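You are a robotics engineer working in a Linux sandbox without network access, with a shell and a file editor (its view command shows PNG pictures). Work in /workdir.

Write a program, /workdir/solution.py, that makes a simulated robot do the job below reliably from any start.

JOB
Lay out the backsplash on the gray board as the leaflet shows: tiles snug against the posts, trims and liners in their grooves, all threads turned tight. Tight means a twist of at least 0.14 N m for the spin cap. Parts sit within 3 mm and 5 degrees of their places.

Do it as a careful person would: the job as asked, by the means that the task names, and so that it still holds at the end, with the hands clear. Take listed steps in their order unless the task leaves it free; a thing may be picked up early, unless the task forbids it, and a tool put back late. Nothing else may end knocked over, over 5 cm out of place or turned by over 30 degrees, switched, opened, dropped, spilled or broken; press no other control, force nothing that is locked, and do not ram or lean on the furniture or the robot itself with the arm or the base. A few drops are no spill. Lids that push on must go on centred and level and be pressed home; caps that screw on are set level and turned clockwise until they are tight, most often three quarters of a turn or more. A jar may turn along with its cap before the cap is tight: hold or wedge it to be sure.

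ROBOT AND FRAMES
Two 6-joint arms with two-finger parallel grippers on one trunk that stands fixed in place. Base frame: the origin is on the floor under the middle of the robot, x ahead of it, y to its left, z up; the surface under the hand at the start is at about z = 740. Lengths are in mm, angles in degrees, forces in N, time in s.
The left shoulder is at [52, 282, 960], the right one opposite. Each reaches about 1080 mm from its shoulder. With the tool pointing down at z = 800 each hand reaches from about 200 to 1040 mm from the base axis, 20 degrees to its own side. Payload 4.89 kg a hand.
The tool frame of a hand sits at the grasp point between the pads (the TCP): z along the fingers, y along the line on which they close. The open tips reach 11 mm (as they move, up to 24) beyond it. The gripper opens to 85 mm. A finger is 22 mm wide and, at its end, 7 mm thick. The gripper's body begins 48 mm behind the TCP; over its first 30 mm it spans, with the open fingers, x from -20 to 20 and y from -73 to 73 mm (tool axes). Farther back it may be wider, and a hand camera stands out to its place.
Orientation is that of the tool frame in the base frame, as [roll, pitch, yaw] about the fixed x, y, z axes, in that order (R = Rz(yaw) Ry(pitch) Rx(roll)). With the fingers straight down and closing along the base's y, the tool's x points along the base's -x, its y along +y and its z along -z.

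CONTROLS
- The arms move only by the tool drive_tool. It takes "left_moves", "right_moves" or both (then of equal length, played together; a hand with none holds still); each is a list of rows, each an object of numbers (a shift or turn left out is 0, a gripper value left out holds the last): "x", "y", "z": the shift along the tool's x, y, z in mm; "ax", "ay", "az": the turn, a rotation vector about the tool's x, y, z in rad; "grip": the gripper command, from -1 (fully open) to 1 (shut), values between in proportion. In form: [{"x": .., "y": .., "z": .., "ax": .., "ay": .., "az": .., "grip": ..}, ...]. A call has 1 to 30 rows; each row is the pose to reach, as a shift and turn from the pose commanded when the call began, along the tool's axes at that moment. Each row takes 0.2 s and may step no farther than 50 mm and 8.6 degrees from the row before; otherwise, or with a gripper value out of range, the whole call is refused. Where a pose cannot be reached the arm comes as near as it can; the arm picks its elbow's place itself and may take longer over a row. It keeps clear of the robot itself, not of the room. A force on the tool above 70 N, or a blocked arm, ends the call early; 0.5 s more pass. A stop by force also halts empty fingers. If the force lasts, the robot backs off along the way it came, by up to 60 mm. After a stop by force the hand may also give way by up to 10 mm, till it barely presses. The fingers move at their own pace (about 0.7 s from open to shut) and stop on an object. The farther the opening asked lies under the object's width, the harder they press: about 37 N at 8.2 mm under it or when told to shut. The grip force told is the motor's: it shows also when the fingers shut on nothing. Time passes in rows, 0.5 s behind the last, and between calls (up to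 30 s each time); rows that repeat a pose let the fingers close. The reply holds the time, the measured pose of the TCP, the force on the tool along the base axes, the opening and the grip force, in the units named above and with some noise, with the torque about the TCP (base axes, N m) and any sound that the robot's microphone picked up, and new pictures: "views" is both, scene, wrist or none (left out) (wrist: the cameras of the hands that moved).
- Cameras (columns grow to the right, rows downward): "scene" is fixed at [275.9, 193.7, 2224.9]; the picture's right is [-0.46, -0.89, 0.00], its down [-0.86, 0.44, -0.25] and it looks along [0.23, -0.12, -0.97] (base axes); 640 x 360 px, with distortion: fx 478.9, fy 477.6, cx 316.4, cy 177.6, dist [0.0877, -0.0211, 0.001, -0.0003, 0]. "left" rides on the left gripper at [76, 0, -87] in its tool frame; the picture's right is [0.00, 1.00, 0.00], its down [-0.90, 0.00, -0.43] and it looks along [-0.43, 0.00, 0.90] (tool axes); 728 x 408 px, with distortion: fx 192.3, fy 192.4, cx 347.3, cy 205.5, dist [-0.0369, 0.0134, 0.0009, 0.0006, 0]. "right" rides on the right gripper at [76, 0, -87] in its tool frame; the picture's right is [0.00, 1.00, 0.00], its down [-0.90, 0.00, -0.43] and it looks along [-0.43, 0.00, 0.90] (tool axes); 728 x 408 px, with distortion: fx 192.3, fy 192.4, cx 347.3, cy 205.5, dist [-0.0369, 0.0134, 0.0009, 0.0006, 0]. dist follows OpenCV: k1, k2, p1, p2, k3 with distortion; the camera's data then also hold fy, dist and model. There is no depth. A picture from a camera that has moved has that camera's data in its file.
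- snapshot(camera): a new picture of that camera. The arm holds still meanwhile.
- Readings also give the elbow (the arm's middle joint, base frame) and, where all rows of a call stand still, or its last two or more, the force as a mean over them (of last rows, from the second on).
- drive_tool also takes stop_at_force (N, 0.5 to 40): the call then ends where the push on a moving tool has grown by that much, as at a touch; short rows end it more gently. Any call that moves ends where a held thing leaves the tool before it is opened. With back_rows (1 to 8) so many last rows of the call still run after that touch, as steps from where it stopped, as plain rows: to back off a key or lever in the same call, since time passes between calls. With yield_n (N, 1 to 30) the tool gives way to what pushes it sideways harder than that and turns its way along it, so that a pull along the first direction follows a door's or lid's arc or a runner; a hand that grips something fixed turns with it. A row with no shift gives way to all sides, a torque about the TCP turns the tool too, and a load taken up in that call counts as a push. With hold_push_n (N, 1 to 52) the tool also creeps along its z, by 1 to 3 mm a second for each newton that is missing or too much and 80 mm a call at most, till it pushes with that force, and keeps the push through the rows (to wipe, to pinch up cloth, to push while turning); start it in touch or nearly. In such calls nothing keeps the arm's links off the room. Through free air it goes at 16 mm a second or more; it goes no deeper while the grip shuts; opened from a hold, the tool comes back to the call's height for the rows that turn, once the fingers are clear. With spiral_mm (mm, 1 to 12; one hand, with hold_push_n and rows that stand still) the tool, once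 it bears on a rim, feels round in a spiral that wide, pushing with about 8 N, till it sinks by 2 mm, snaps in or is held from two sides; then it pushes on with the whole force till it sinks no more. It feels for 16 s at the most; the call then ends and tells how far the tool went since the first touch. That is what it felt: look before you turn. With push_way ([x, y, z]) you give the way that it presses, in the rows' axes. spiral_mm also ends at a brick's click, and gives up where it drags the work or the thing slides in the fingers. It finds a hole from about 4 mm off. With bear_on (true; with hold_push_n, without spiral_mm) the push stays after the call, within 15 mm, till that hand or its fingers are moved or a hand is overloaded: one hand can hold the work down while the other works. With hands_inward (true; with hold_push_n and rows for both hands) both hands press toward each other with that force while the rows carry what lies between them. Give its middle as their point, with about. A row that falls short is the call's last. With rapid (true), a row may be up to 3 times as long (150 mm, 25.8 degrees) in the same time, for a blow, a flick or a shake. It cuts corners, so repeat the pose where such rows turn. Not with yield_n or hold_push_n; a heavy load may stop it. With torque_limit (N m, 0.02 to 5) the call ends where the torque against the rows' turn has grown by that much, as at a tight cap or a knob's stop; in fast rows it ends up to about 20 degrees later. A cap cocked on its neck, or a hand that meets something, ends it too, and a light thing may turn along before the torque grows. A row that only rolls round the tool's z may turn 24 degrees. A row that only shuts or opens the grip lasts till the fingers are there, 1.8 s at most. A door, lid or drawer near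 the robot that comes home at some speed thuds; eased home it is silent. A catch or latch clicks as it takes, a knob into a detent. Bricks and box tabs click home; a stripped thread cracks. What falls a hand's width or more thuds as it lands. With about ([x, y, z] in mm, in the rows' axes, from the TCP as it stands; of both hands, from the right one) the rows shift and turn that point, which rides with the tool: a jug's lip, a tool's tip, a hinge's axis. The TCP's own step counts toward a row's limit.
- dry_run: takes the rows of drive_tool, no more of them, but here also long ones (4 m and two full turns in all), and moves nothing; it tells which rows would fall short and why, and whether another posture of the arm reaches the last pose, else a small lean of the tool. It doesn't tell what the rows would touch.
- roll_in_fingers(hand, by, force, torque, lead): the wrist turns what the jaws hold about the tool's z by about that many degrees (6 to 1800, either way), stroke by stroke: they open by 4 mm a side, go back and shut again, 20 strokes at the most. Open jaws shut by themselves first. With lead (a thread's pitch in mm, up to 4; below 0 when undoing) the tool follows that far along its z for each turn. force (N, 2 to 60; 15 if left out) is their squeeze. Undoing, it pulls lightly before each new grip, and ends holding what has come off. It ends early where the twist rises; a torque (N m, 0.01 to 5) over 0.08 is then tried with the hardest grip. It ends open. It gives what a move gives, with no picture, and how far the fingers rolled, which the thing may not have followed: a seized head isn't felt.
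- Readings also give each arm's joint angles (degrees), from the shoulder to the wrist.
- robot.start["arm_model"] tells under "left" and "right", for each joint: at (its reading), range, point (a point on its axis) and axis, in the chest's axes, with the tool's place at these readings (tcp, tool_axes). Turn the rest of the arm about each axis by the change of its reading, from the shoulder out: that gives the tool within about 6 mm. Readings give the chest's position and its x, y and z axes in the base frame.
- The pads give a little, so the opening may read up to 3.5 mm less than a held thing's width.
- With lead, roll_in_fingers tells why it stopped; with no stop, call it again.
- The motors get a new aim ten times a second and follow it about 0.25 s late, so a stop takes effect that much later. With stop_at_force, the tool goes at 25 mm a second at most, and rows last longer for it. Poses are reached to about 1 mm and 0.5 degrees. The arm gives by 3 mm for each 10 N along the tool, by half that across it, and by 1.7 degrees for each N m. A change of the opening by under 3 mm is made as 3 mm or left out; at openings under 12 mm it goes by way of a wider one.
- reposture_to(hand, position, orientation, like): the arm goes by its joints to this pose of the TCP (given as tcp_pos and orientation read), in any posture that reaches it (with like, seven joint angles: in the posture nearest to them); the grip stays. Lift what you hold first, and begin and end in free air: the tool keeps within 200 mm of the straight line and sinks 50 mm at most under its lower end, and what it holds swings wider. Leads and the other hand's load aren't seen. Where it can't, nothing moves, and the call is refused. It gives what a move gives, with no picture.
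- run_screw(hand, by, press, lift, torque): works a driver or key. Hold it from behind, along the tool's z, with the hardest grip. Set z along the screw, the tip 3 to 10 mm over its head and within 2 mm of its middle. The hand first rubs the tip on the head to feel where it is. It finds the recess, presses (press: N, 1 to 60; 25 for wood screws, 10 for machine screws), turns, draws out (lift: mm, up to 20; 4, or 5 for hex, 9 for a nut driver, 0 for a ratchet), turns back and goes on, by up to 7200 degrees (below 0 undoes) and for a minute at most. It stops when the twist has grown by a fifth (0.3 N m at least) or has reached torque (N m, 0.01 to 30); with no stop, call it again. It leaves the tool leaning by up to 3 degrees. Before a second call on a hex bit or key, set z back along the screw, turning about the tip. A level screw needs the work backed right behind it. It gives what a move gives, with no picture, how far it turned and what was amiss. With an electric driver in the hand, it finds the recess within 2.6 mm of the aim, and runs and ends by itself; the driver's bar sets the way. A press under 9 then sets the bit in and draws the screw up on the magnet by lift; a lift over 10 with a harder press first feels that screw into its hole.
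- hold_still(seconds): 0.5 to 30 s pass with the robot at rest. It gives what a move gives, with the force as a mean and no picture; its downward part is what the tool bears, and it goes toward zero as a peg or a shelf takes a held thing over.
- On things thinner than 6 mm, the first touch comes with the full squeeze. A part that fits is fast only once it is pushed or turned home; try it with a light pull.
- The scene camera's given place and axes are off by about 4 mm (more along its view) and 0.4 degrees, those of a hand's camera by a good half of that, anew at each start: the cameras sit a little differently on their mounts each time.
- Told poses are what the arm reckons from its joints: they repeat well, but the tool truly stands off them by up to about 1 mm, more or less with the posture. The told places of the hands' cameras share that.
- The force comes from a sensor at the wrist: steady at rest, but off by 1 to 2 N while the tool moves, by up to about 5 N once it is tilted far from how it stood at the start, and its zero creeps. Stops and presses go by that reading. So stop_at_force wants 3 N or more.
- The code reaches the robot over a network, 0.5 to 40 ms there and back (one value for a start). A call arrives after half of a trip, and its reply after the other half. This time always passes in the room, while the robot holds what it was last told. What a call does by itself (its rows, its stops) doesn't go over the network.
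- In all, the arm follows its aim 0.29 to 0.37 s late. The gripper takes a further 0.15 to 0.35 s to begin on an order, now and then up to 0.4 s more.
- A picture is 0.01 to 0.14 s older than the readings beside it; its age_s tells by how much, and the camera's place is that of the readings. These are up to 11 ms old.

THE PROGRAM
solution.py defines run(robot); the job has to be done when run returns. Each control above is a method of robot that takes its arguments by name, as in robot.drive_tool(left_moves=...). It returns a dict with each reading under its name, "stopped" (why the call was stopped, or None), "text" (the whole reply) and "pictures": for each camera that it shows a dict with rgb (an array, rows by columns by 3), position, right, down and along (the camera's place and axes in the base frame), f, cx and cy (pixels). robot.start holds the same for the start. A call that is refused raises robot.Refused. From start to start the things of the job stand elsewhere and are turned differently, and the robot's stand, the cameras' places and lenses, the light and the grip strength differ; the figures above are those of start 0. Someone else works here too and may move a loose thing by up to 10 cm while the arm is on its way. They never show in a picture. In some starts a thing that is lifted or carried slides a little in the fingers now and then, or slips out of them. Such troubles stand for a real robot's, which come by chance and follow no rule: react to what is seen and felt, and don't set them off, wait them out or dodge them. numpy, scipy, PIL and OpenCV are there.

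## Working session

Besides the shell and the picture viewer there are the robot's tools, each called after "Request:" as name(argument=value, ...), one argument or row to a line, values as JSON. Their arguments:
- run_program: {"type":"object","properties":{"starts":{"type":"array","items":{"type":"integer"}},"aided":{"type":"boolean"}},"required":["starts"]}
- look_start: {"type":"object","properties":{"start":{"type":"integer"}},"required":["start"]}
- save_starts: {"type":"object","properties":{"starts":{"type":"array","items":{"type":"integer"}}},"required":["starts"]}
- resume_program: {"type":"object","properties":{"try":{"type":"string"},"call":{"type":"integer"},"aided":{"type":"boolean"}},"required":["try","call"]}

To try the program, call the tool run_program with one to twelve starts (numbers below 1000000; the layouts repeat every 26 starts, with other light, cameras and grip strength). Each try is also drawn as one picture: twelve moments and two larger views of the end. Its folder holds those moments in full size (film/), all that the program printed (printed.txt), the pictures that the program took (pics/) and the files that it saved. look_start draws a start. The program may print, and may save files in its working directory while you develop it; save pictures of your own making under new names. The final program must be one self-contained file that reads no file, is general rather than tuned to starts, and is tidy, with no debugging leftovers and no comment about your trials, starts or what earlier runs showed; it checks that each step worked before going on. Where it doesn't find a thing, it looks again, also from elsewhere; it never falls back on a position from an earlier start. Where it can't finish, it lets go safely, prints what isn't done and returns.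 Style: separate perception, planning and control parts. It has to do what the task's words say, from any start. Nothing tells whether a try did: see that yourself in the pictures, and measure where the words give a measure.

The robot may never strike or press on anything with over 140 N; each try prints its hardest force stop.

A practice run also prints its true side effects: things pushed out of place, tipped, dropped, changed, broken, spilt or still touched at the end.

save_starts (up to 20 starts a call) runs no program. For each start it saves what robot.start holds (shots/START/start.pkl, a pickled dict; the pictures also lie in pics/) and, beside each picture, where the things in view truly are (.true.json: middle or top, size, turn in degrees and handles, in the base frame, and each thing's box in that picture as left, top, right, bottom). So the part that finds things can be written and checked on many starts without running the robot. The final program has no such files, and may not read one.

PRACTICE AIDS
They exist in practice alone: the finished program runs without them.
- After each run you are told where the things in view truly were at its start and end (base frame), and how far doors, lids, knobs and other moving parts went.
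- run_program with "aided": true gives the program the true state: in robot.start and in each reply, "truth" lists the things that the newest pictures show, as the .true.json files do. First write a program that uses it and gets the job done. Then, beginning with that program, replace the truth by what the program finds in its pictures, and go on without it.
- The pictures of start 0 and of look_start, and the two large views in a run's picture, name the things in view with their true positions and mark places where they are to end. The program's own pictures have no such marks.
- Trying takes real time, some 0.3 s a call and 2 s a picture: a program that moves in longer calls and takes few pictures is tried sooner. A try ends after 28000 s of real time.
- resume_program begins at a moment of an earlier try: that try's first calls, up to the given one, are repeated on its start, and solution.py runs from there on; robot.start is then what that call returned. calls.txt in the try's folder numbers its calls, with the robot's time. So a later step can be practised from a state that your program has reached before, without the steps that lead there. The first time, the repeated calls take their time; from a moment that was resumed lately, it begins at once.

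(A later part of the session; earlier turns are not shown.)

Request:
run_program(
  starts=[43,45,46,47,48,49,50,51,52,53,54,55],
  aided=true,
)

```text
start 43: the program ran to its end; ended at 1722 s after 1012 calls; force stops 0; side effects: none; picture: runs/024_start43/film.png
truly, at the start (base frame, mm): leveling post middle [660.0, 411.0, 758.0], turned -72.0 degrees; leveling post middle [733.0, 467.0, 758.0], turned -35.0 degrees; leveling post middle [875.0, 401.0, 758.0], turned -157.0 degrees; teal glazed tile middle [666.0, 299.0, 746.0], turned 88.0 degrees; white glazed tile middle [754.0, -371.0, 746.0], turned -91.0 degrees; white glazed tile middle [528.0, 254.0, 746.0], turned 29.0 degrees; yellow glazed tile middle [668.0, -327.0, 746.0], turned -102.0 degrees; white glazed tile middle [826.0, 286.0, 746.0], turned -98.0 degrees; yellow glazed tile middle [535.0, -206.0, 746.0], turned -86.0 degrees; teal glazed tile middle [747.0, 277.0, 746.0], turned -87.0 degrees; teal glazed tile middle [855.0, -304.0, 746.0], turned 8.0 degrees; brass edge trim middle [845.0, -30.0, 752.0], turned -93.0 degrees; pencil liner middle [922.0, 53.0, 752.0], turned 89.0 degrees; short end trim middle [910.0, 314.0, 752.0], turned -126.0 degrees; pencil liner middle [885.0, -130.0, 752.0], turned -90.0 degrees; short end trim middle [1073.0, -326.0, 752.0], turned 15.0 degrees
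truly, at the end (base frame, mm): teal glazed tile middle [653.0, 144.0, 758.0], turned -91.0 degrees; white glazed tile middle [653.0, -61.0, 758.0], turned 90.0 degrees; white glazed tile middle [653.0, 42.0, 758.0], turned -90.0 degrees; yellow glazed tile middle [707.0, 42.0, 758.0], turned -90.0 degrees; white glazed tile middle [707.0, 144.0, 758.0], turned 90.0 degrees; yellow glazed tile middle [653.0, -164.0, 758.0], turned -89.0 degrees; teal glazed tile middle [706.0, -164.0, 758.0], turned -91.0 degrees; teal glazed tile middle [707.0, -61.0, 758.0], turned 90.0 degrees; brass edge trim middle [620.0, -11.0, 761.0], turned -90.0 degrees; pencil liner middle [742.0, -113.0, 761.0], turned 90.0 degrees; short end trim middle [680.0, 203.0, 761.0], turned 180.0 degrees; pencil liner middle [742.0, 92.0, 761.0], turned -90.0 degrees; short end trim middle [680.0, -223.0, 761.0], turned 0.0 degrees; spin cap middle [680.0, -113.0, 778.0], turned -2.0 degrees; spin cap middle [680.0, 93.0, 778.0], turned -180.0 degrees; spin cap middle [680.0, -10.0, 778.0], turned 179.0 degrees
[287] front tile 4 (yellow): the fingers met something beside the yellow tile
[312] front tile 4 (yellow): the fingers met something beside the yellow tile
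[334] front tile 4 (yellow): the fingers met something beside the yellow tile
[356] front tile 4 (yellow): the fingers met something beside the yellow tile
[378] front tile 4 (yellow): the fingers met something beside the yellow tile
[953] right liner: the liner slipped out of the fingers
[1012] Done.

start 45: the program ran to its end; ended at 1442 s after 872 calls; force stops 0; side effects: none; picture: runs/024_start45/film.png
truly, at the start (base frame, mm): leveling post middle [724.0, 483.0, 758.0], turned 78.0 degrees; leveling post middle [932.0, 521.0, 758.0], turned 171.0 degrees; leveling post middle [858.0, 450.0, 758.0], turned 80.0 degrees; teal glazed tile middle [674.0, 374.0, 746.0], turned -92.0 degrees; white glazed tile middle [752.0, -301.0, 746.0], turned -80.0 degrees; white glazed tile middle [493.0, 295.0, 746.0], turned -104.0 degrees; yellow glazed tile middle [675.0, -284.0, 746.0], turned -86.0 degrees; white glazed tile middle [854.0, 361.0, 746.0], turned -89.0 degrees; yellow glazed tile middle [571.0, -257.0, 746.0], turned -3.0 degrees; teal glazed tile middle [752.0, 361.0, 746.0], turned -90.0 degrees; teal glazed tile middle [845.0, -251.0, 746.0], turned -65.0 degrees; brass edge trim middle [827.0, 89.0, 752.0], turned 83.0 degrees; pencil liner middle [899.0, 179.0, 752.0], turned -83.0 degrees; short end trim middle [917.0, 362.0, 752.0], turned -95.0 degrees; pencil liner middle [895.0, -63.0, 752.0], turned -96.0 degrees; short end trim middle [1072.0, -241.0, 752.0], turned 26.0 degrees
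truly, at the end (base frame, mm): leveling post middle [680.0, 143.0, 767.0], turned 90.0 degrees; leveling post middle [680.0, 40.0, 767.0], turned 90.0 degrees; teal glazed tile middle [653.0, 194.0, 758.0], turned 90.0 degrees; white glazed tile middle [654.0, -11.0, 758.0], turned 90.0 degrees; white glazed tile middle [653.0, 91.0, 758.0], turned 90.0 degrees; yellow glazed tile middle [707.0, 91.0, 758.0], turned 90.0 degrees; white glazed tile middle [706.0, 194.0, 758.0], turned 91.0 degrees; yellow glazed tile middle [653.0, -114.0, 758.0], turned 91.0 degrees; teal glazed tile middle [706.0, -114.0, 758.0], turned 89.0 degrees; teal glazed tile middle [707.0, -11.0, 758.0], turned 90.0 degrees; brass edge trim middle [620.0, 39.0, 761.0], turned 90.0 degrees; pencil liner middle [742.0, 144.0, 761.0], turned -90.0 degrees; short end trim middle [680.0, 254.0, 761.0], turned -180.0 degrees; pencil liner middle [742.0, -63.0, 761.0], turned -90.0 degrees; short end trim middle [680.0, -174.0, 761.0], turned 0.0 degrees; spin cap middle [680.0, 143.0, 778.0], turned 2.0 degrees
[872] Done.

start 46: the program ran to its end; ended at 1379 s after 899 calls; force stops 0; side effects: none; picture: runs/024_start46/film.png
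truly, at the start (base frame, mm): leveling post middle [572.0, 425.0, 758.0], turned 65.0 degrees; leveling post middle [695.0, 478.0, 758.0], turned 20.0 degrees; leveling post middle [763.0, 504.0, 758.0], turned -154.0 degrees; teal glazed tile middle [673.0, 312.0, 746.0], turned 76.0 degrees; white glazed tile middle [762.0, -461.0, 746.0], turned -41.0 degrees; white glazed tile middle [449.0, 242.0, 746.0], turned -140.0 degrees; yellow glazed tile middle [668.0, -334.0, 746.0], turned -112.0 degrees; white glazed tile middle [856.0, 299.0, 746.0], turned 23.0 degrees; yellow glazed tile middle [418.0, -285.0, 746.0], turned 56.0 degrees; teal glazed tile middle [754.0, 323.0, 746.0], turned -93.0 degrees; teal glazed tile middle [895.0, -348.0, 746.0], turned -87.0 degrees; brass edge trim middle [830.0, 36.0, 752.0], turned -92.0 degrees; pencil liner middle [872.0, 98.0, 752.0], turned -93.0 degrees; short end trim middle [880.0, 397.0, 752.0], turned 178.0 degrees; pencil liner middle [892.0, -145.0, 752.0], turned -94.0 degrees; short end trim middle [1017.0, -407.0, 752.0], turned 74.0 degrees
truly, at the end (base frame, mm): leveling post middle [680.0, 93.0, 767.0], turned 90.0 degrees; leveling post middle [680.0, -10.0, 767.0], turned 0.0 degrees; teal glazed tile middle [653.0, 144.0, 758.0], turned -90.0 degrees; white glazed tile middle [706.0, 144.0, 758.0], turned 91.0 degrees; white glazed tile middle [653.0, 41.0, 758.0], turned 90.0 degrees; yellow glazed tile middle [653.0, -164.0, 758.0], turned -89.0 degrees; white glazed tile middle [653.0, -61.0, 758.0], turned -90.0 degrees; yellow glazed tile middle [707.0, 41.0, 758.0], turned 90.0 degrees; teal glazed tile middle [707.0, -164.0, 758.0], turned 90.0 degrees; teal glazed tile middle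 [707.0, -61.0, 758.0], turned 90.0 degrees; brass edge trim middle [621.0, -11.0, 761.0], turned -90.0 degrees; pencil liner middle [741.0, 93.0, 761.0], turned -90.0 degrees; short end trim middle [680.0, 203.0, 761.0], turned 180.0 degrees; pencil liner middle [741.0, -113.0, 761.0], turned -90.0 degrees; short end trim middle [680.0, -223.0, 761.0], turned 0.0 degrees; spin cap middle [680.0, -112.0, 778.0], turned 1.0 degrees
[899] Done.

start 47: the program ran to its end; ended at 1668 s after 1007 calls; force stops 0; side effects: none; picture: runs/024_start47/film.png
truly, at the start (base frame, mm): leveling post middle [571.0, 414.0, 758.0], turned -60.0 degrees; leveling post middle [663.0, 577.0, 758.0], turned 109.0 degrees; leveling post middle [738.0, 541.0, 758.0], turned -86.0 degrees; teal glazed tile middle [733.0, 337.0, 746.0], turned 89.0 degrees; white glazed tile middle [741.0, -251.0, 746.0], turned -90.0 degrees; white glazed tile middle [478.0, 248.0, 746.0], turned 65.0 degrees; yellow glazed tile middle [619.0, -366.0, 746.0], turned 134.0 degrees; white glazed tile middle [885.0, 352.0, 746.0], turned -98.0 degrees; yellow glazed tile middle [544.0, -137.0, 746.0], turned -22.0 degrees; teal glazed tile middle [809.0, 358.0, 746.0], turned -85.0 degrees; teal glazed tile middle [826.0, -330.0, 746.0], turned -67.0 degrees; brass edge trim middle [887.0, -3.0, 752.0], turned -94.0 degrees; pencil liner middle [950.0, 164.0, 752.0], turned -90.0 degrees; short end trim middle [968.0, 417.0, 752.0], turned -65.0 degrees; pencil liner middle [948.0, -65.0, 752.0], turned -91.0 degrees; short end trim middle [982.0, -272.0, 752.0], turned -32.0 degrees
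truly, at the end (base frame, mm): leveling post middle [730.0, -63.0, 767.0], turned 90.0 degrees; teal glazed tile middle [703.0, 195.0, 758.0], turned -91.0 degrees; white glazed tile middle [703.0, -11.0, 758.0], turned -89.0 degrees; white glazed tile middle [703.0, 92.0, 758.0], turned -90.0 degrees; yellow glazed tile middle [757.0, 92.0, 758.0], turned -90.0 degrees; white glazed tile middle [757.0, 195.0, 758.0], turned 90.0 degrees; yellow glazed tile middle [703.0, -114.0, 758.0], turned 91.0 degrees; teal glazed tile middle [757.0, -114.0, 758.0], turned 90.0 degrees; teal glazed tile middle [757.0, -11.0, 758.0], turned 90.0 degrees; brass edge trim middle [670.0, 39.0, 761.0], turned -90.0 degrees; pencil liner middle [791.0, 143.0, 761.0], turned -90.0 degrees; short end trim middle [730.0, 253.0, 761.0], turned 0.0 degrees; pencil liner middle [792.0, -63.0, 761.0], turned -90.0 degrees; short end trim middle [730.0, -173.0, 761.0], turned 0.0 degrees; spin cap middle [730.0, -63.0, 778.0], turned -2.0 degrees; spin cap middle [730.0, 143.0, 778.0], turned 177.0 degrees
[781] long trim: the long trim slipped out of the fingers
[878] left liner: the liner slipped out of the fingers
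[1007] Done.

start 48: the program ran to its end; ended at 1570 s after 928 calls; force stops 0; side effects: none; picture: runs/024_start48/film.png
truly, at the start (base frame, mm): leveling post middle [830.0, 297.0, 758.0], turned -57.0 degrees; leveling post middle [759.0, 464.0, 758.0], turned -86.0 degrees; leveling post middle [877.0, 436.0, 758.0], turned 158.0 degrees; teal glazed tile middle [656.0, 344.0, 746.0], turned -87.0 degrees; white glazed tile middle [802.0, -325.0, 746.0], turned -91.0 degrees; white glazed tile middle [461.0, 278.0, 746.0], turned -86.0 degrees; yellow glazed tile middle [729.0, -337.0, 746.0], turned -92.0 degrees; white glazed tile middle [912.0, 342.0, 746.0], turned -89.0 degrees; yellow glazed tile middle [534.0, -315.0, 746.0], turned 96.0 degrees; teal glazed tile middle [749.0, 292.0, 746.0], turned -76.0 degrees; teal glazed tile middle [888.0, -329.0, 746.0], turned -84.0 degrees; brass edge trim middle [863.0, 35.0, 752.0], turned -87.0 degrees; pencil liner middle [949.0, 167.0, 752.0], turned -90.0 degrees; short end trim middle [999.0, 302.0, 752.0], turned -67.0 degrees; pencil liner middle [919.0, -136.0, 752.0], turned -86.0 degrees; short end trim middle [1048.0, -293.0, 752.0], turned 60.0 degrees
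truly, at the end (base frame, mm): leveling post middle [730.0, 93.0, 767.0], turned -91.0 degrees; teal glazed tile middle [757.0, -164.0, 758.0], turned -90.0 degrees; white glazed tile middle [703.0, -61.0, 758.0], turned 90.0 degrees; white glazed tile middle [703.0, 42.0, 758.0], turned -90.0 degrees; yellow glazed tile middle [703.0, -165.0, 758.0], turned 91.0 degrees; white glazed tile middle [757.0, 145.0, 758.0], turned 91.0 degrees; yellow glazed tile middle [757.0, 41.0, 758.0], turned -90.0 degrees; teal glazed tile middle [704.0, 144.0, 758.0], turned -90.0 degrees; teal glazed tile middle [757.0, -62.0, 758.0], turned 89.0 degrees; brass edge trim middle [670.0, -10.0, 761.0], turned -90.0 degrees; pencil liner middle [792.0, -113.0, 761.0], turned -90.0 degrees; short end trim middle [729.0, 203.0, 761.0], turned 0.0 degrees; pencil liner middle [792.0, 93.0, 761.0], turned -90.0 degrees; short end trim middle [730.0, -223.0, 761.0], turned 0.0 degrees; spin cap middle [730.0, 93.0, 778.0], turned -179.0 degrees; spin cap middle [730.0, -113.0, 778.0], turned -2.0 degrees
[400] back tile 3 (teal): the teal tile slipped out of the fingers
[928] Done.

start 49: the program ran to its end; ended at 1420 s after 874 calls; force stops 0; side effects: none; picture: runs/024_start49/film.png
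truly, at the start (base frame, mm): leveling post middle [640.0, 451.0, 758.0], turned -86.0 degrees; leveling post middle [709.0, 428.0, 758.0], turned -67.0 degrees; leveling post middle [761.0, 524.0, 758.0], turned 129.0 degrees; teal glazed tile middle [677.0, 334.0, 746.0], turned -91.0 degrees; white glazed tile middle [777.0, -332.0, 746.0], turned -91.0 degrees; white glazed tile middle [533.0, 363.0, 746.0], turned -140.0 degrees; yellow glazed tile middle [681.0, -349.0, 746.0], turned 79.0 degrees; white glazed tile middle [926.0, 271.0, 746.0], turned 82.0 degrees; yellow glazed tile middle [492.0, -220.0, 746.0], turned -115.0 degrees; teal glazed tile middle [804.0, 327.0, 746.0], turned -89.0 degrees; teal glazed tile middle [856.0, -343.0, 746.0], turned -99.0 degrees; brass edge trim middle [811.0, 10.0, 752.0], turned -96.0 degrees; pencil liner middle [871.0, 94.0, 752.0], turned -86.0 degrees; short end trim middle [872.0, 462.0, 752.0], turned -23.0 degrees; pencil liner middle [925.0, -125.0, 752.0], turned -91.0 degrees; short end trim middle [1037.0, -364.0, 752.0], turned -137.0 degrees
truly, at the end (base frame, mm): leveling post middle [680.0, -10.0, 767.0], turned -91.0 degrees; leveling post middle [680.0, 93.0, 767.0], turned -90.0 degrees; teal glazed tile middle [653.0, 144.0, 758.0], turned 90.0 degrees; white glazed tile middle [653.0, -62.0, 758.0], turned 91.0 degrees; white glazed tile middle [653.0, 42.0, 758.0], turned 90.0 degrees; yellow glazed tile middle [707.0, 42.0, 758.0], turned 90.0 degrees; white glazed tile middle [707.0, 144.0, 758.0], turned -90.0 degrees; yellow glazed tile middle [653.0, -164.0, 758.0], turned -89.0 degrees; teal glazed tile middle [707.0, -164.0, 758.0], turned 90.0 degrees; teal glazed tile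 middle [707.0, -61.0, 758.0], turned -90.0 degrees; brass edge trim middle [620.0, -11.0, 761.0], turned -90.0 degrees; pencil liner middle [741.0, 92.0, 761.0], turned -90.0 degrees; short end trim middle [680.0, 203.0, 761.0], turned 0.0 degrees; pencil liner middle [741.0, -113.0, 761.0], turned -90.0 degrees; short end trim middle [680.0, -223.0, 761.0], turned -180.0 degrees; spin cap middle [680.0, -113.0, 778.0], turned -2.0 degrees
[874] Done.

start 50: the program ran to its end; ended at 1454 s after 906 calls; force stops 0; side effects: none; picture: runs/024_start50/film.png
truly, at the start (base frame, mm): leveling post middle [667.0, 342.0, 758.0], turned 153.0 degrees; leveling post middle [710.0, 419.0, 758.0], turned -1.0 degrees; leveling post middle [888.0, 320.0, 758.0], turned -144.0 degrees; teal glazed tile middle [631.0, 229.0, 746.0], turned -88.0 degrees; white glazed tile middle [640.0, -413.0, 746.0], turned -115.0 degrees; white glazed tile middle [504.0, 260.0, 746.0], turned -127.0 degrees; yellow glazed tile middle [639.0, -597.0, 746.0], turned -126.0 degrees; white glazed tile middle [779.0, 239.0, 746.0], turned -84.0 degrees; yellow glazed tile middle [469.0, -514.0, 746.0], turned 119.0 degrees; teal glazed tile middle [704.0, 210.0, 746.0], turned -90.0 degrees; teal glazed tile middle [790.0, -433.0, 746.0], turned -25.0 degrees; brass edge trim middle [785.0, -84.0, 752.0], turned -96.0 degrees; pencil liner middle [842.0, 52.0, 752.0], turned -91.0 degrees; short end trim middle [975.0, 190.0, 752.0], turned 127.0 degrees; pencil liner middle [845.0, -207.0, 752.0], turned -85.0 degrees; short end trim middle [846.0, -596.0, 752.0], turned -151.0 degrees
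truly, at the end (base frame, mm): teal glazed tile middle [603.0, 44.0, 758.0], turned -90.0 degrees; white glazed tile middle [603.0, -161.0, 758.0], turned 90.0 degrees; white glazed tile middle [603.0, -59.0, 758.0], turned 90.0 degrees; yellow glazed tile middle [657.0, -59.0, 758.0], turned -90.0 degrees; white glazed tile middle [656.0, 44.0, 758.0], turned -89.0 degrees; yellow glazed tile middle [603.0, -264.0, 758.0], turned -89.0 degrees; teal glazed tile middle [657.0, -264.0, 758.0], turned -91.0 degrees; teal glazed tile middle [657.0, -161.0, 758.0], turned 90.0 degrees; brass edge trim middle [570.0, -111.0, 761.0], turned -90.0 degrees; pencil liner middle [692.0, -8.0, 761.0], turned -90.0 degrees; short end trim middle [630.0, -323.0, 761.0], turned 0.0 degrees; pencil liner middle [692.0, -213.0, 761.0], turned -90.0 degrees; short end trim middle [630.0, 103.0, 761.0], turned 180.0 degrees; spin cap middle [630.0, -7.0, 778.0], turned 0.0 degrees; spin cap middle [630.0, -110.0, 778.0], turned -179.0 degrees; spin cap middle [630.0, -212.0, 778.0], turned -179.0 degrees
[92] middle post: the post slipped out of the fingers
[906] Done.

start 51: the program ran to its end; ended at 1600 s after 874 calls; force stops 0; side effects: none; picture: runs/024_start51/film.png
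truly, at the start (base frame, mm): leveling post middle [728.0, 376.0, 758.0], turned 82.0 degrees; leveling post middle [823.0, 446.0, 758.0], turned -11.0 degrees; leveling post middle [989.0, 500.0, 758.0], turned 128.0 degrees; teal glazed tile middle [726.0, 279.0, 746.0], turned -100.0 degrees; white glazed tile middle [794.0, -334.0, 746.0], turned -84.0 degrees; white glazed tile middle [604.0, 280.0, 746.0], turned -113.0 degrees; yellow glazed tile middle [722.0, -330.0, 746.0], turned -90.0 degrees; white glazed tile middle [879.0, 318.0, 746.0], turned 85.0 degrees; yellow glazed tile middle [522.0, -222.0, 746.0], turned -94.0 degrees; teal glazed tile middle [804.0, 310.0, 746.0], turned -90.0 degrees; teal glazed tile middle [902.0, -370.0, 746.0], turned -89.0 degrees; brass edge trim middle [866.0, -35.0, 752.0], turned -85.0 degrees; pencil liner middle [935.0, 114.0, 752.0], turned 88.0 degrees; short end trim middle [997.0, 387.0, 752.0], turned -163.0 degrees; pencil liner middle [962.0, -171.0, 752.0], turned -89.0 degrees; short end trim middle [1060.0, -351.0, 752.0], turned 100.0 degrees
truly, at the end (base frame, mm): teal glazed tile middle [703.0, 144.0, 758.0], turned 89.0 degrees; white glazed tile middle [703.0, -61.0, 758.0], turned 90.0 degrees; white glazed tile middle [703.0, 41.0, 758.0], turned 90.0 degrees; yellow glazed tile middle [703.0, -165.0, 758.0], turned 90.0 degrees; white glazed tile middle [757.0, 144.0, 758.0], turned -90.0 degrees; yellow glazed tile middle [757.0, 41.0, 758.0], turned -90.0 degrees; teal glazed tile middle [757.0, -165.0, 758.0], turned -90.0 degrees; teal glazed tile middle [757.0, -61.0, 758.0], turned 90.0 degrees; brass edge trim middle [866.0, -35.0, 752.0], turned -85.0 degrees; pencil liner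 middle [935.0, 114.0, 752.0], turned 88.0 degrees; short end trim middle [730.0, 203.0, 761.0], turned -180.0 degrees; pencil liner middle [962.0, -171.0, 752.0], turned -89.0 degrees; short end trim middle [1080.0, -348.0, 746.0], turned 92.0 degrees; spin cap middle [730.0, -113.0, 778.0], turned -4.0 degrees; spin cap middle [730.0, 92.0, 778.0], turned -1.0 degrees; spin cap middle [730.0, -10.0, 778.0], turned -2.0 degrees
[141] middle post: the post did not go in
[774] right short trim: the short trim slipped out of the fingers
[783] right short trim: no short trim can be gripped
[791] right short trim: no short trim can be gripped
[799] right short trim: no short trim can be gripped
[807] right short trim: no short trim can be gripped
[815] right short trim: no short trim can be gripped
[823] right short trim: no short trim can be gripped
[831] right short trim: no short trim can be gripped
[839] right short trim: no short trim can be gripped
[847] right short trim: no short trim can be gripped
[855] right short trim: no short trim can be gripped
[863] right short trim: no short trim can be gripped
[871] Giving up: the right short trim could not be fitted
[874] Not done: right short trim, long trim, left liner, right liner

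start 52: the program ran to its end; ended at 1435 s after 909 calls; force stops 0; side effects: none; picture: runs/024_start52/film.png
truly, at the start (base frame, mm): leveling post middle [655.0, 512.0, 758.0], turned -70.0 degrees; leveling post middle [734.0, 496.0, 758.0], turned 127.0 degrees; leveling post middle [819.0, 488.0, 758.0], turned -54.0 degrees; teal glazed tile middle [672.0, 360.0, 746.0], turned -90.0 degrees; white glazed tile middle [748.0, -267.0, 746.0], turned 88.0 degrees; white glazed tile middle [496.0, 253.0, 746.0], turned 21.0 degrees; yellow glazed tile middle [676.0, -253.0, 746.0], turned -85.0 degrees; white glazed tile middle [842.0, 346.0, 746.0], turned 64.0 degrees; yellow glazed tile middle [614.0, -415.0, 746.0], turned 134.0 degrees; teal glazed tile middle [749.0, 355.0, 746.0], turned -82.0 degrees; teal glazed tile middle [891.0, -295.0, 746.0], turned -82.0 degrees; brass edge trim middle [822.0, 14.0, 752.0], turned -85.0 degrees; pencil liner middle [911.0, 141.0, 752.0], turned -99.0 degrees; short end trim middle [930.0, 453.0, 752.0], turned -168.0 degrees; pencil liner middle [901.0, -96.0, 752.0], turned -100.0 degrees; short end trim middle [1031.0, -158.0, 752.0], turned 11.0 degrees
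truly, at the end (base frame, mm): leveling post middle [680.0, 143.0, 767.0], turned 89.0 degrees; leveling post middle [680.0, 40.0, 767.0], turned -91.0 degrees; teal glazed tile middle [653.0, 195.0, 758.0], turned 90.0 degrees; white glazed tile middle [654.0, -11.0, 758.0], turned 90.0 degrees; white glazed tile middle [653.0, 92.0, 758.0], turned -90.0 degrees; yellow glazed tile middle [653.0, -115.0, 758.0], turned 90.0 degrees; white glazed tile middle [707.0, 195.0, 758.0], turned -90.0 degrees; yellow glazed tile middle [707.0, 92.0, 758.0], turned -90.0 degrees; teal glazed tile middle [707.0, -115.0, 758.0], turned -90.0 degrees; teal glazed tile middle [707.0, -11.0, 758.0], turned 90.0 degrees; brass edge trim middle [620.0, 39.0, 761.0], turned -90.0 degrees; pencil liner middle [742.0, 142.0, 761.0], turned -90.0 degrees; short end trim middle [680.0, 253.0, 761.0], turned -180.0 degrees; pencil liner middle [742.0, -63.0, 761.0], turned -90.0 degrees; short end trim middle [680.0, -173.0, 761.0], turned 0.0 degrees; spin cap middle [680.0, 40.0, 778.0], turned 0.0 degrees
[162] right post: the post is not where it was
[909] Done.

start 53: the program ran to its end; ended at 1521 s after 975 calls; force stops 0; side effects: none; picture: runs/024_start53/film.png
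truly, at the start (base frame, mm): leveling post middle [648.0, 418.0, 758.0], turned -78.0 degrees; leveling post middle [873.0, 442.0, 758.0], turned 108.0 degrees; leveling post middle [756.0, 437.0, 758.0], turned 92.0 degrees; teal glazed tile middle [672.0, 328.0, 746.0], turned -97.0 degrees; white glazed tile middle [747.0, -341.0, 746.0], turned -93.0 degrees; white glazed tile middle [541.0, 294.0, 746.0], turned 65.0 degrees; yellow glazed tile middle [676.0, -319.0, 746.0], turned -88.0 degrees; white glazed tile middle [845.0, 284.0, 746.0], turned -105.0 degrees; yellow glazed tile middle [471.0, -323.0, 746.0], turned -6.0 degrees; teal glazed tile middle [758.0, 328.0, 746.0], turned -90.0 degrees; teal glazed tile middle [833.0, -347.0, 746.0], turned -110.0 degrees; brass edge trim middle [804.0, -66.0, 752.0], turned -91.0 degrees; pencil liner middle [880.0, 109.0, 752.0], turned -106.0 degrees; short end trim middle [947.0, 279.0, 752.0], turned 139.0 degrees; pencil liner middle [895.0, -121.0, 752.0], turned 78.0 degrees; short end trim middle [786.0, -490.0, 752.0], turned -72.0 degrees
truly, at the end (base frame, mm): teal glazed tile middle [653.0, 144.0, 758.0], turned 90.0 degrees; white glazed tile middle [653.0, -61.0, 758.0], turned 90.0 degrees; white glazed tile middle [653.0, 42.0, 758.0], turned -90.0 degrees; yellow glazed tile middle [654.0, -165.0, 758.0], turned 91.0 degrees; white glazed tile middle [706.0, 145.0, 758.0], turned 91.0 degrees; yellow glazed tile middle [707.0, 41.0, 758.0], turned 90.0 degrees; teal glazed tile middle [707.0, -164.0, 758.0], turned 90.0 degrees; teal glazed tile middle [707.0, -62.0, 758.0], turned -90.0 degrees; brass edge trim middle [621.0, -11.0, 761.0], turned -90.0 degrees; pencil liner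 middle [742.0, 93.0, 761.0], turned 90.0 degrees; short end trim middle [680.0, 203.0, 761.0], turned 180.0 degrees; pencil liner middle [741.0, -113.0, 761.0], turned 90.0 degrees; short end trim middle [680.0, -223.0, 761.0], turned 0.0 degrees; spin cap middle [680.0, 93.0, 778.0], turned 179.0 degrees; spin cap middle [680.0, -113.0, 778.0], turned 0.0 degrees; spin cap middle [680.0, -10.0, 778.0], turned 1.0 degrees
[234] front tile 2 (white): the white tile slipped out of the fingers
[812] long trim: the long trim did not go in
[853] long trim: the long trim did not go in
[975] Done.

start 54: the program ran to its end; ended at 1554 s after 983 calls; force stops 0; side effects: none; picture: runs/024_start54/film.png
truly, at the start (base frame, mm): leveling post middle [651.0, 522.0, 758.0], turned 120.0 degrees; leveling post middle [798.0, 572.0, 758.0], turned 93.0 degrees; leveling post middle [898.0, 459.0, 758.0], turned -28.0 degrees; teal glazed tile middle [714.0, 401.0, 746.0], turned -85.0 degrees; white glazed tile middle [803.0, -281.0, 746.0], turned -101.0 degrees; white glazed tile middle [470.0, 306.0, 746.0], turned 73.0 degrees; yellow glazed tile middle [723.0, -246.0, 746.0], turned -94.0 degrees; white glazed tile middle [894.0, 359.0, 746.0], turned -109.0 degrees; yellow glazed tile middle [586.0, -228.0, 746.0], turned -82.0 degrees; teal glazed tile middle [791.0, 373.0, 746.0], turned -93.0 degrees; teal glazed tile middle [942.0, -266.0, 746.0], turned -84.0 degrees; brass edge trim middle [849.0, 26.0, 752.0], turned -88.0 degrees; pencil liner middle [900.0, 176.0, 752.0], turned -85.0 degrees; short end trim middle [967.0, 345.0, 752.0], turned -90.0 degrees; pencil liner middle [919.0, -80.0, 752.0], turned -87.0 degrees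; short end trim middle [1024.0, -398.0, 752.0], turned -92.0 degrees
truly, at the end (base frame, mm): leveling post middle [730.0, 40.0, 767.0], turned 90.0 degrees; leveling post middle [730.0, 142.0, 767.0], turned 0.0 degrees; teal glazed tile middle [756.0, -115.0, 758.0], turned 89.0 degrees; white glazed tile middle [703.0, -11.0, 758.0], turned -90.0 degrees; white glazed tile middle [703.0, 91.0, 758.0], turned -90.0 degrees; yellow glazed tile middle [703.0, -115.0, 758.0], turned -90.0 degrees; white glazed tile middle [757.0, 194.0, 758.0], turned 91.0 degrees; yellow glazed tile middle [757.0, 91.0, 758.0], turned 90.0 degrees; teal glazed tile middle [703.0, 194.0, 758.0], turned 89.0 degrees; teal glazed tile middle [757.0, -11.0, 758.0], turned 90.0 degrees; brass edge trim middle [670.0, 39.0, 761.0], turned -90.0 degrees; pencil liner middle [791.0, 143.0, 761.0], turned -90.0 degrees; short end trim middle [729.0, 253.0, 761.0], turned -179.0 degrees; pencil liner middle [792.0, -63.0, 761.0], turned -90.0 degrees; short end trim middle [730.0, -173.0, 761.0], turned 0.0 degrees; spin cap middle [730.0, 142.0, 778.0], turned -1.0 degrees
[758] right short trim: the short trim slipped out of the fingers
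[983] Done.

start 55: the program ran to its end; ended at 1380 s after 852 calls; force stops 0; side effects: none; picture: runs/024_start55/film.png
truly, at the start (base frame, mm): leveling post middle [586.0, 511.0, 758.0], turned 156.0 degrees; leveling post middle [775.0, 455.0, 758.0], turned -108.0 degrees; leveling post middle [694.0, 482.0, 758.0], turned 166.0 degrees; teal glazed tile middle [616.0, 359.0, 746.0], turned -67.0 degrees; white glazed tile middle [675.0, -314.0, 746.0], turned -75.0 degrees; white glazed tile middle [385.0, 305.0, 746.0], turned 123.0 degrees; yellow glazed tile middle [543.0, -241.0, 746.0], turned -164.0 degrees; white glazed tile middle [783.0, 344.0, 746.0], turned 97.0 degrees; yellow glazed tile middle [413.0, -338.0, 746.0], turned -39.0 degrees; teal glazed tile middle [702.0, 368.0, 746.0], turned -90.0 degrees; teal glazed tile middle [771.0, -272.0, 746.0], turned -96.0 degrees; brass edge trim middle [771.0, 32.0, 752.0], turned -94.0 degrees; pencil liner middle [849.0, 160.0, 752.0], turned -96.0 degrees; short end trim middle [897.0, 386.0, 752.0], turned -41.0 degrees; pencil liner middle [841.0, -63.0, 752.0], turned -86.0 degrees; short end trim middle [880.0, -315.0, 752.0], turned -71.0 degrees
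truly, at the end (base frame, mm): leveling post middle [630.0, 143.0, 767.0], turned -90.0 degrees; leveling post middle [630.0, 40.0, 767.0], turned 180.0 degrees; teal glazed tile middle [603.0, 194.0, 758.0], turned -90.0 degrees; white glazed tile middle [603.0, -11.0, 758.0], turned 90.0 degrees; white glazed tile middle [603.0, 91.0, 758.0], turned 90.0 degrees; yellow glazed tile middle [603.0, -114.0, 758.0], turned -89.0 degrees; white glazed tile middle [656.0, 194.0, 758.0], turned 91.0 degrees; yellow glazed tile middle [657.0, 91.0, 758.0], turned 90.0 degrees; teal glazed tile middle [657.0, -114.0, 758.0], turned 89.0 degrees; teal glazed tile middle [657.0, -11.0, 758.0], turned -90.0 degrees; brass edge trim middle [570.0, 41.0, 761.0], turned -90.0 degrees; pencil liner middle [691.0, 143.0, 761.0], turned -90.0 degrees; short end trim middle [629.0, 253.0, 761.0], turned 0.0 degrees; pencil liner middle [692.0, -62.0, 761.0], turned -90.0 degrees; short end trim middle [629.0, -173.0, 761.0], turned 0.0 degrees; spin cap middle [630.0, -62.0, 778.0], turned -179.0 degrees
[852] Done.
```

```bash
cd /workdir && grep -n "" runs/024_start43/log.txt | awk -F'[][ ]' '$2>=265 && $2<=410' | cut -c1-230
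```

```text
98:[268 419] align [-0.16  0.31 -0.01] 1.0 206
99:[268 419] inspect 1.0 [-0.43 10.79 -0.34  0.05  0.06 -0.16] T[ 0.3 -0.7  0.3] y0.2 t0
100:[268 419] == front tile 3 (white)
101:[275 432] pushed [-0.62 -0.04  0.04 -0.1   0.1  -0.36] [-3.   0.6  0.9]
102:[279 435] align [ 0.02 -0.4   0.07] 0.98 384
103:[279 435] inspect 1.0 [ 0.62 -0.67 -0.14  0.02  0.14 -0.08] T[-0.1 -0.7  0.1] y0.2 t0
104:[279 435] == front tile 4 (yellow)
105:[281 448] align [0.35 0.09 0.03] 1.0 194
106:[284 459] align [ 0.77 -0.03 -0.02] 0.83 129
107:[284 459] confirm 1.0 [ 0.06  0.77 -0.01]
108:[284 459] take yellow tile right [ 534.01 -205.27  740.  ] 94 gap 58 height 2.0 lean 0 T[ 1.  -0.7  0. ] y-0.2 t0
109:[287 463] !! front tile 4 (yellow): the fingers met something beside the yellow tile
110:[290 466] == front tile 4 (yellow)
111:[293 472] align [-1.   -0.06 -0.1 ] 1.0 247
112:[297 478] align [ 0.28 -0.28  0.09] 1.0 182
113:[297 478] traced yellow tile  (94, array([ 535.39, -205.28,  740.35]), 2, np.float64(1.0)) T[-0.2 -0.7  0. ] y-0.3 t0
114:[299 485] align [-0.55  0.41 -0.02] 1.0 441
115:[301 487] align [ 0.28 -0.12  0.01] 1.0 447
116:[301 487] audit left post 0.87 [ 0.37  0.03 -0.48  0.34 -0.3   0.3 ] T[-0.5 -0.3 -0.3] y0.2 t0
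117:[301 487] audit right post 0.78 [ 0.02  0.26 -0.02 -0.01 -0.16  0.01] T[ 0.2 -0.7 -0.1] y0.2 t0
118:[301 487] audit front tile 1 (teal) 0.9 [-0.87 -0.49 -0.23  0.47  0.1   0.15] T[-0.3 -1.2  0.1] y0.0 t0
119:[301 487] audit front tile 2 (white) 1.0 [ 0.4  -0.68 -0.13  0.06  0.11 -0.06] T[-0.2  0.   0.2] y-0.0 t0
120:[301 487] audit front tile 3 (white) 1.0 [ 0.52 -0.81 -0.03  0.05  0.08  0.05] T[-0.1 -0.7  0.1] y0.2 t0
121:[301 487] == front tile 4 (yellow)
122:[303 500] align [0.12 0.32 0.04] 0.98 190
123:[306 512] align [ 0.94 -0.45 -0.03] 0.83 125
124:[306 512] confirm 1.0 [0.51 1.02 0.02]
125:[306 512] take yellow tile right [ 533.76 -205.18  740.  ] 94 gap 58 height 2.0 lean 0 T[ 1.2 -0.8  0. ] y-0.2 t0
126:[312 519] !! front tile 4 (yellow): the fingers met something beside the yellow tile
127:[315 523] == front tile 4 (yellow)
128:[322 534] align [-0.9   0.06  0.  ] 1.0 183
129:[322 534] traced yellow tile  (94, array([ 534.2 , -205.12,  739.41]), 2, np.float64(0.93)) T[ 1.2 -0.8  0. ] y-0.3 t0
130:[324 542] align [-0.33  0.19 -0.01] 1.0 440
131:[326 544] align [ 0.12 -0.01 -0.01] 1.0 447
132:[326 544] audit left post 0.89 [ 0.36  0.01 -0.51  0.34 -0.34  0.43] T[-0.5 -0.3 -0.3] y0.2 t0
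133:[326 544] audit right post 0.76 [ 0.26  0.08 -0.55  0.12 -0.81 -0.09] T[ 0.2 -0.7 -0.1] y0.2 t0
134:[326 544] audit front tile 1 (teal) 0.89 [-1.08 -0.4  -0.07  0.5  -0.13  0.18] T[-0.3 -1.2  0.1] y0.0 t0
135:[326 544] audit front tile 2 (white) 1.0 [ 0.38 -0.67 -0.19 -0.02  0.04 -0.06] T[-0.2  0.   0.2] y-0.0 t0
136:[326 544] audit front tile 3 (white) 1.0 [ 0.41 -0.85 -0.17  0.01 -0.02 -0.11] T[-0.1 -0.7  0.1] y0.2 t0
137:[326 544] == front tile 4 (yellow)
138:[328 558] align [ 0.18 -0.04  0.02] 0.99 195
139:[331 570] align [ 0.77 -0.    0.01] 0.84 125
140:[331 570] confirm 1.0 [ 0.48  1.05 -0.04]
141:[331 570] take yellow tile right [ 533.85 -205.37  740.  ] 94 gap 58 height 2.0 lean 0 T[ 1.2 -0.6  0. ] y-0.2 t0
142:[334 574] !! front tile 4 (yellow): the fingers met something beside the yellow tile
143:[337 577] == front tile 4 (yellow)
144:[344 588] align [-0.93 -0.55 -0.02] 1.0 184
145:[344 588] traced yellow tile  (94, array([ 534.45, -205.16,  739.53]), 2, np.float64(0.96)) T[ 0.9 -0.8  0. ] y-0.2 t0
146:[346 597] align [-0.19  0.62 -0.02] 1.0 439
147:[348 599] align [ 0.06 -0.1   0.01] 1.0 447
148:[348 599] audit left post 0.89 [ 0.22 -0.2  -0.47  0.24 -0.23  0.76] T[-0.5 -0.3 -0.3] y0.2 t0
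149:[348 599] audit right post 0.78 [ 0.02  0.27 -0.03 -0.01 -0.14 -0.19] T[ 0.2 -0.7 -0.1] y0.2 t0
150:[348 599] audit front tile 1 (teal) 0.89 [-1.01 -0.49 -0.09  0.16 -0.06  0.21] T[-0.3 -1.2  0.1] y0.0 t0
151:[348 599] audit front tile 2 (white) 1.0 [ 0.39 -0.7  -0.2   0.01  0.16  0.09] T[-0.2  0.   0.2] y-0.0 t0
152:[348 599] audit front tile 3 (white) 1.0 [ 0.43 -0.83 -0.15  0.01 -0.01  0.1 ] T[-0.1 -0.7  0.1] y0.2 t0
153:[348 599] == front tile 4 (yellow)
154:[350 613] align [0.52 0.27 0.05] 0.95 187
155:[353 624] align [ 0.58 -0.11 -0.01] 0.83 126
156:[353 624] confirm 1.0 [0.43 1.08 0.13]
157:[353 624] take yellow tile right [ 533.68 -205.25  740.  ] 94 gap 58 height 2.0 lean 0 T[ 1.3 -0.8  0. ] y-0.2 t0
158:[356 628] !! front tile 4 (yellow): the fingers met something beside the yellow tile
159:[359 631] == front tile 4 (yellow)
160:[362 637] align [-1.11 -0.32 -0.14] 1.0 247
161:[366 642] align [ 0.39 -0.33  0.1 ] 1.0 184
162:[366 642] traced yellow tile  (94, array([ 535.36, -205.23,  740.64]), 1, np.float64(1.0)) T[-0.2 -0.8  0. ] y-0.3 t0
163:[368 650] align [-0.51  0.45 -0.  ] 1.0 442
164:[370 652] align [ 0.38  0.07 -0.  ] 1.0 446
165:[370 652] audit left post 0.87 [ 0.35 -0.07 -0.51  0.31 -0.32  0.54] T[-0.5 -0.3 -0.3] y0.2 t0
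166:[370 652] audit right post 0.77 [ 0.01  0.18 -0.03 -0.02 -0.12 -0.02] T[ 0.2 -0.7 -0.1] y0.2 t0
167:[370 652] audit front tile 1 (teal) 0.89 [-0.93 -0.48 -0.24  0.43  0.02  0.18] T[-0.3 -1.2  0.1] y0.0 t0
168:[370 652] audit front tile 2 (white) 1.0 [ 0.45 -0.7  -0.16  0.08  0.13  0.1 ] T[-0.2  0.   0.2] y-0.0 t0
169:[370 652] audit front tile 3 (white) 1.0 [ 0.47 -0.84 -0.18 -0.03  0.03 -0.02] T[-0.1 -0.7  0.1] y0.2 t0
170:[370 652] == front tile 4 (yellow)
171:[372 666] align [0.38 0.08 0.05] 0.99 194
172:[375 676] align [ 0.42  0.02 -0.04] 0.84 126
173:[375 676] confirm 1.0 [0.37 0.74 0.03]
174:[375 676] take yellow tile right [ 534.   -205.18  740.  ] 94 gap 58 height 2.0 lean 0 T[ 1.  -0.8  0. ] y-0.3 t0
175:[378 681] !! front tile 4 (yellow): the fingers met something beside the yellow tile
176:[381 684] == front tile 4 (yellow)
177:[388 695] align [-0.87 -0.6   0.  ] 1.0 184
178:[388 695] traced yellow tile  (94, array([ 534.49, -205.12,  739.29]), 1, np.float64(0.96)) T[ 0.8 -0.8  0. ] y-0.3 t0
179:[390 703] align [-0.33  0.55 -0.  ] 1.0 440
180:[392 705] align [ 0.44 -0.25 -0.02] 1.0 448
181:[392 705] audit left post 0.88 [ 0.29  0.02 -0.57  0.38 -0.19  0.45] T[-0.5 -0.3 -0.3] y0.2 t0
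182:[392 705] audit right post 0.78 [ 0.01  0.33 -0.02 -0.01 -0.15  0.19] T[ 0.2 -0.7 -0.1] y0.2 t0
183:[392 705] audit front tile 1 (teal) 0.89 [-0.89 -0.48 -0.25  0.52  0.01  0.24] T[-0.3 -1.2  0.1] y0.0 t0
184:[392 705] audit front tile 2 (white) 1.0 [ 0.39 -0.64 -0.15  0.01  0.04  0.17] T[-0.2  0.   0.2] y-0.0 t0
185:[392 705] audit front tile 3 (white) 1.0 [ 0.55 -0.77 -0.14 -0.03 -0.04  0.08] T[-0.1 -0.7  0.1] y0.2 t0
186:[392 705] == front tile 4 (yellow)
187:[394 718] align [0.19 0.08 0.03] 1.0 196
188:[397 729] align [ 1.09  0.26 -0.01] 0.81 129
189:[397 729] confirm 1.0 [0.29 1.72 0.11]
190:[397 729] take yellow tile right [ 533.31 -205.34  740.  ] 94 gap 58 height 2.0 lean 0 T[ 1.7 -0.7  0. ] y-0.3 t0
191:[401 735] gripped 49.9 [-0.23 -0.64  0.95  0.3   0.   -0.15] [ 0.1 -1.   3.9]
192:[405 739] align [-1.12  0.11 -0.06] 0.96 173
193:[405 739] fit_held 0.97 87
194:[405 739] held [-0.24  0.33 -0.41  0.    0.02  0.06] T[ 0.8 -0.1  0. ] y0.2 t0
```

```bash
cd /workdir && awk -F'[][ ]' '($2>=755 && $2<=800) || ($2>=105 && $2<=165)' runs/024_start51/log.txt | grep -v align | cut -c1-230; echo; awk -F'[][ ]' '($2>=765 && $2<=875)' runs/024_start53/log.txt | cut -c1-230
```

```text
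[107 182] == middle post
[113 194] confirm 0.98 [ 0.17 -0.   -1.09]
[113 194] take post right [695.28 -12.01 752.  ] 89 gap 30 height 17.0 lean 0 T[-0.3  2.   0.5] y-0.0 t0
[116 200] gripped 7.5 [ 0.17  0.13  0.22 -0.    0.1  -0.03] [0.2 0.6 0.7]
[118 201] fit_held 0.92 29
[118 201] held [ 0.79  0.55 -0.08 -0.01  0.01  0.35] T[-0.7  1.7  0.6] y-0.3 t0
[125 210] lowered [-0.75 -0.15 -2.44  0.01 -0.21 -0.01] [ 0.9 -0.2  0.5] [0.04 0.11 0.01]
[128 215] rubbed 1.0 [ 1.56  1.13 -2.34  0.01  0.09 -0.11] [0.2 0.5 1. ] [-0.08 -0.01  0.01]
[131 220] rubbed 1.5 [-0.76 -1.75 -2.24  0.01  0.09 -0.21] [ 0.8 -0.3  0.4] [ 0.06  0.09 -0.01]
[134 226] rubbed 2.2 [ 0.46  0.64 -2.34  0.01 -0.01  0.09] [0.5 1.  0.8] [-0.14  0.03  0.01]
[136 227] fit_held 0.8 25
[136 227] held [-0.27  0.27 -0.   -0.    0.03 10.62] T[-0.   1.9  0.6] y3.6 t0
[139 231] lowered [ 0.3   0.05  0.46 -0.16  0.28  0.04] [0.1 0.4 0.8] [-0.06 -0.01  0.01]
[141 234] !! middle post: the post did not go in
[144 237] == middle post
[149 243] confirm 0.98 [ 0.02 -0.11 -0.64]
[149 243] take post right [694.15 -11.3  752.  ] 94 gap 30 height 17.0 lean 0 T[-0.2  2.3  0.5] y-0.4 t0
[152 248] gripped 7.5 [ 0.52 -0.07  0.1  -0.1   0.1  -0.06] [ 0.6 -0.5  0.6]
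[154 249] fit_held 0.91 28
[154 249] held [ 0.97 -0.37 -0.    0.   -0.01 -0.32] T[ 0.   1.9 -0.3] y-0.1 t0
[158 255] lowered [-0.16 -0.03  0.38  0.09 -0.1   0.03] [-0.4  0.6  1.7] [-0.1  -0.05  0.01]
[162 259] inspect 0.9 [ 0.09 -0.23 -0.42 -0.06 -0.4  -0.31] T[ 0.1  2.3 -0. ] y0.5 t0
[162 259] == right post
[759 1320] lowered [ 0.17 -0.41  0.01 -0.13  0.01 -0.03] [-0.2 -0.5  1.4] [ 0.1  -0.03 -0.01]
[763 1325] inspect 1.0 [-0.19 -0.14 -0.16  0.13  0.35  0.12] T[-0.5  2.7  0.2] y0.1 t0
[763 1325] == right short trim
[770 1339] confirm 0.99 [-0.32 -0.07  0.34]
[770 1339] take short trim right [1059.11 -355.04  740.  ] 100 gap 34.0 height 11.32 lean 24 T[0.9 4.  0. ] y-0.1 t0
[773 1344] gripped 11.9 [-0.49 -0.85  0.05 -0.    0.05  0.13] [ 1.3 -0.2  1.6]
[774 1345] STOP stopped in row 2 (right hand): the held thing left the tool; the commanded pose is now the measured one
[774 1345] !! right short trim: the short trim slipped out of the fingers
[777 1349] == right short trim
[783 1356] traced short trim TOPPLED (-88, array([1078.69, -351.12,  739.57]), 1, np.float64(0.99)) T[1.7 3.2 0. ] y0.3 t90
[783 1356] == right short trim
[783 1356] !! right short trim: no short trim can be gripped
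[785 1366] == right short trim
[791 1377] traced short trim TOPPLED (92, array([1078.23, -351.01,  740.46]), 1, np.float64(0.99)) T[1.7 3.  0. ] y0.3 t90
[791 1377] == right short trim
[791 1377] !! right short trim: no short trim can be gripped
[793 1388] == right short trim
[799 1398] traced short trim TOPPLED (-88, array([1078.57, -351.08,  739.8 ]), 1, np.float64(0.99)) T[1.7 3.1 0. ] y0.3 t90
[799 1398] == right short trim
[799 1398] !! right short trim: no short trim can be gripped

[772 1249] lowered [-0.55  0.06 -0.27 -0.3   0.    0.16] [-2.5 -1.2  4.3] [-0.08 -0.13  0.02]
[775 1252] == long trim
[777 1256] align [-0.47  0.61 -0.06] 0.98 149
[780 1261] align [ 0.73 -0.   -0.1 ] 0.99 139
[780 1261] confirm 1.0 [0.   0.24 0.07]
[780 1261] take long trim right [602.28 -12.39 752.  ] 90 gap 34.0 height 16.0 lean 0 T[ 1.7 -7.6  0. ] y-0.1 t0
[783 1265] gripped 12.0 [-0.22 -0.19  0.03  0.5   0.2   0.04] [-1.7 -0.5  0.8]
[785 1266] align [ 0.01  0.   -0.01] 0.98 106
[785 1266] fit_held 0.95 64
[785 1266] held [ 0.    0.03 -0.06 -0.   -0.23  0.07] T[ 2.2 -7.6  0.6] y-0.2 t1
[792 1274] lowered [-0.55  0.06 -1.41  0.1   0.07 -0.28] [-0.5 -0.7  0.8] [ 0.2  -0.03  0.  ]
[795 1279] rubbed 1.7 [ 1.45  0.36 -1.41  0.    0.17  0.02] [-1.   0.8  0.3] [-0.11 -0.13  0.02]
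[798 1284] rubbed 2.55 [-0.35 -0.44 -1.21  0.    0.17  0.02] [-0.8 -0.4  0.2] [ 0.08 -0.1   0.02]
[801 1290] rubbed 3.74 [ 0.35  0.16 -1.11  0.    0.17  0.02] [-0.7 -0.9  0.4] [ 0.11 -0.08  0.04]
[803 1291] align [-0.11  0.   -0.01] 1.0 77
[803 1291] fit_held 0.99 65
[803 1291] held [ 0.    0.12 -0.04 -0.01 -0.1   0.19] T[ 1.7 -7.5  1. ] y-0.2 t0
[810 1298] lowered [-0.5   0.07  0.23  0.01 -0.33  0.32] [-2.8 -1.   4.4] [ 0.17 -0.17  0.02]
[812 1301] !! long trim: the long trim did not go in
[815 1304] == long trim
[817 1308] align [-0.48  0.39  0.1 ] 1.0 150
[820 1312] align [ 0.62  0.   -0.08] 0.93 120
[820 1312] confirm 0.98 [ 0.    0.06 -0.09]
[820 1312] take long trim right [602.76 -11.8  752.  ] 90 gap 34.0 height 16.0 lean 0 T[ 1.2 -5.2  0. ] y0.4 t0
[824 1318] gripped 12.0 [ 0.71  0.08  0.04  0.2   0.1  -0.01] [-1.2 -0.5  0.5]
[826 1319] align [-0.33  0.   -0.02] 0.95 107
[826 1319] fit_held 0.98 69
[826 1319] held [ 0.    0.28 -0.06 -0.01 -0.29  0.02] T[ 1.3 -5.   0.3] y0.4 t0
[833 1327] lowered [-0.38  0.12 -1.82 -0.39  0.11  0.27] [-1.  -0.7 -1.6] [ 0.07 -0.05  0.07]
[836 1332] rubbed 1.7 [ 0.31 -0.08 -1.32  0.41 -0.29  0.17] [-1.1 -0.4  0.1] [ 0.03 -0.12  0.01]
[839 1337] rubbed 2.55 [ 0.51 -0.18 -1.22  0.11 -0.09  0.07] [-1.4 -0.4  0.3] [ 0.04 -0.16 -0.01]
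[842 1342] rubbed 3.74 [ 0.51 -0.28 -1.12  0.11 -0.19  0.07] [-1.  -0.1 -0.3] [ 0.03 -0.1   0.02]
[844 1343] align [ 0.3   0.   -0.01] 1.0 77
[844 1343] fit_held 0.96 67
[844 1343] held [ 0.   -0.11 -0.05  0.01 -0.08  0.35] T[ 2.  -5.9  0.9] y-0.2 t1
[851 1351] lowered [ 0.05  0.9   0.23 -0.09 -0.37 -0.29] [-1.4 -1.2  0.6] [ 0.53 -0.12  0.07]
[853 1353] !! long trim: the long trim did not go in
[856 1356] == long trim
[858 1360] align [-0.63 -0.15  0.14] 1.0 151
[861 1365] align [ 0.68  0.   -0.12] 0.99 142
[861 1365] confirm 1.0 [-0.    0.19  0.1 ]
[861 1365] take long trim right [601.97 -13.24 752.  ] 90 gap 34.0 height 16.0 lean 0 T[ 2.  -1.8  0. ] y-0.0 t0
[864 1369] gripped 12.0 [-0.02 -0.34 -0.26  0.    0.3  -0.1 ] [ 0.2 -1.1  0.8]
[866 1370] align [ 0.06  0.   -0.  ] 0.99 108
[866 1370] fit_held 0.97 64
[866 1370] held [ 0.01 -0.36 -0.07  0.02 -0.27  0.14] T[ 1.3 -2.2  0.3] y-0.1 t0
[873 1378] lowered [-0.39  0.57 -1.21  0.08 -0.17 -0.04] [-1.1  0.6 -0.2] [ 0.27 -0.11  0.02]
```

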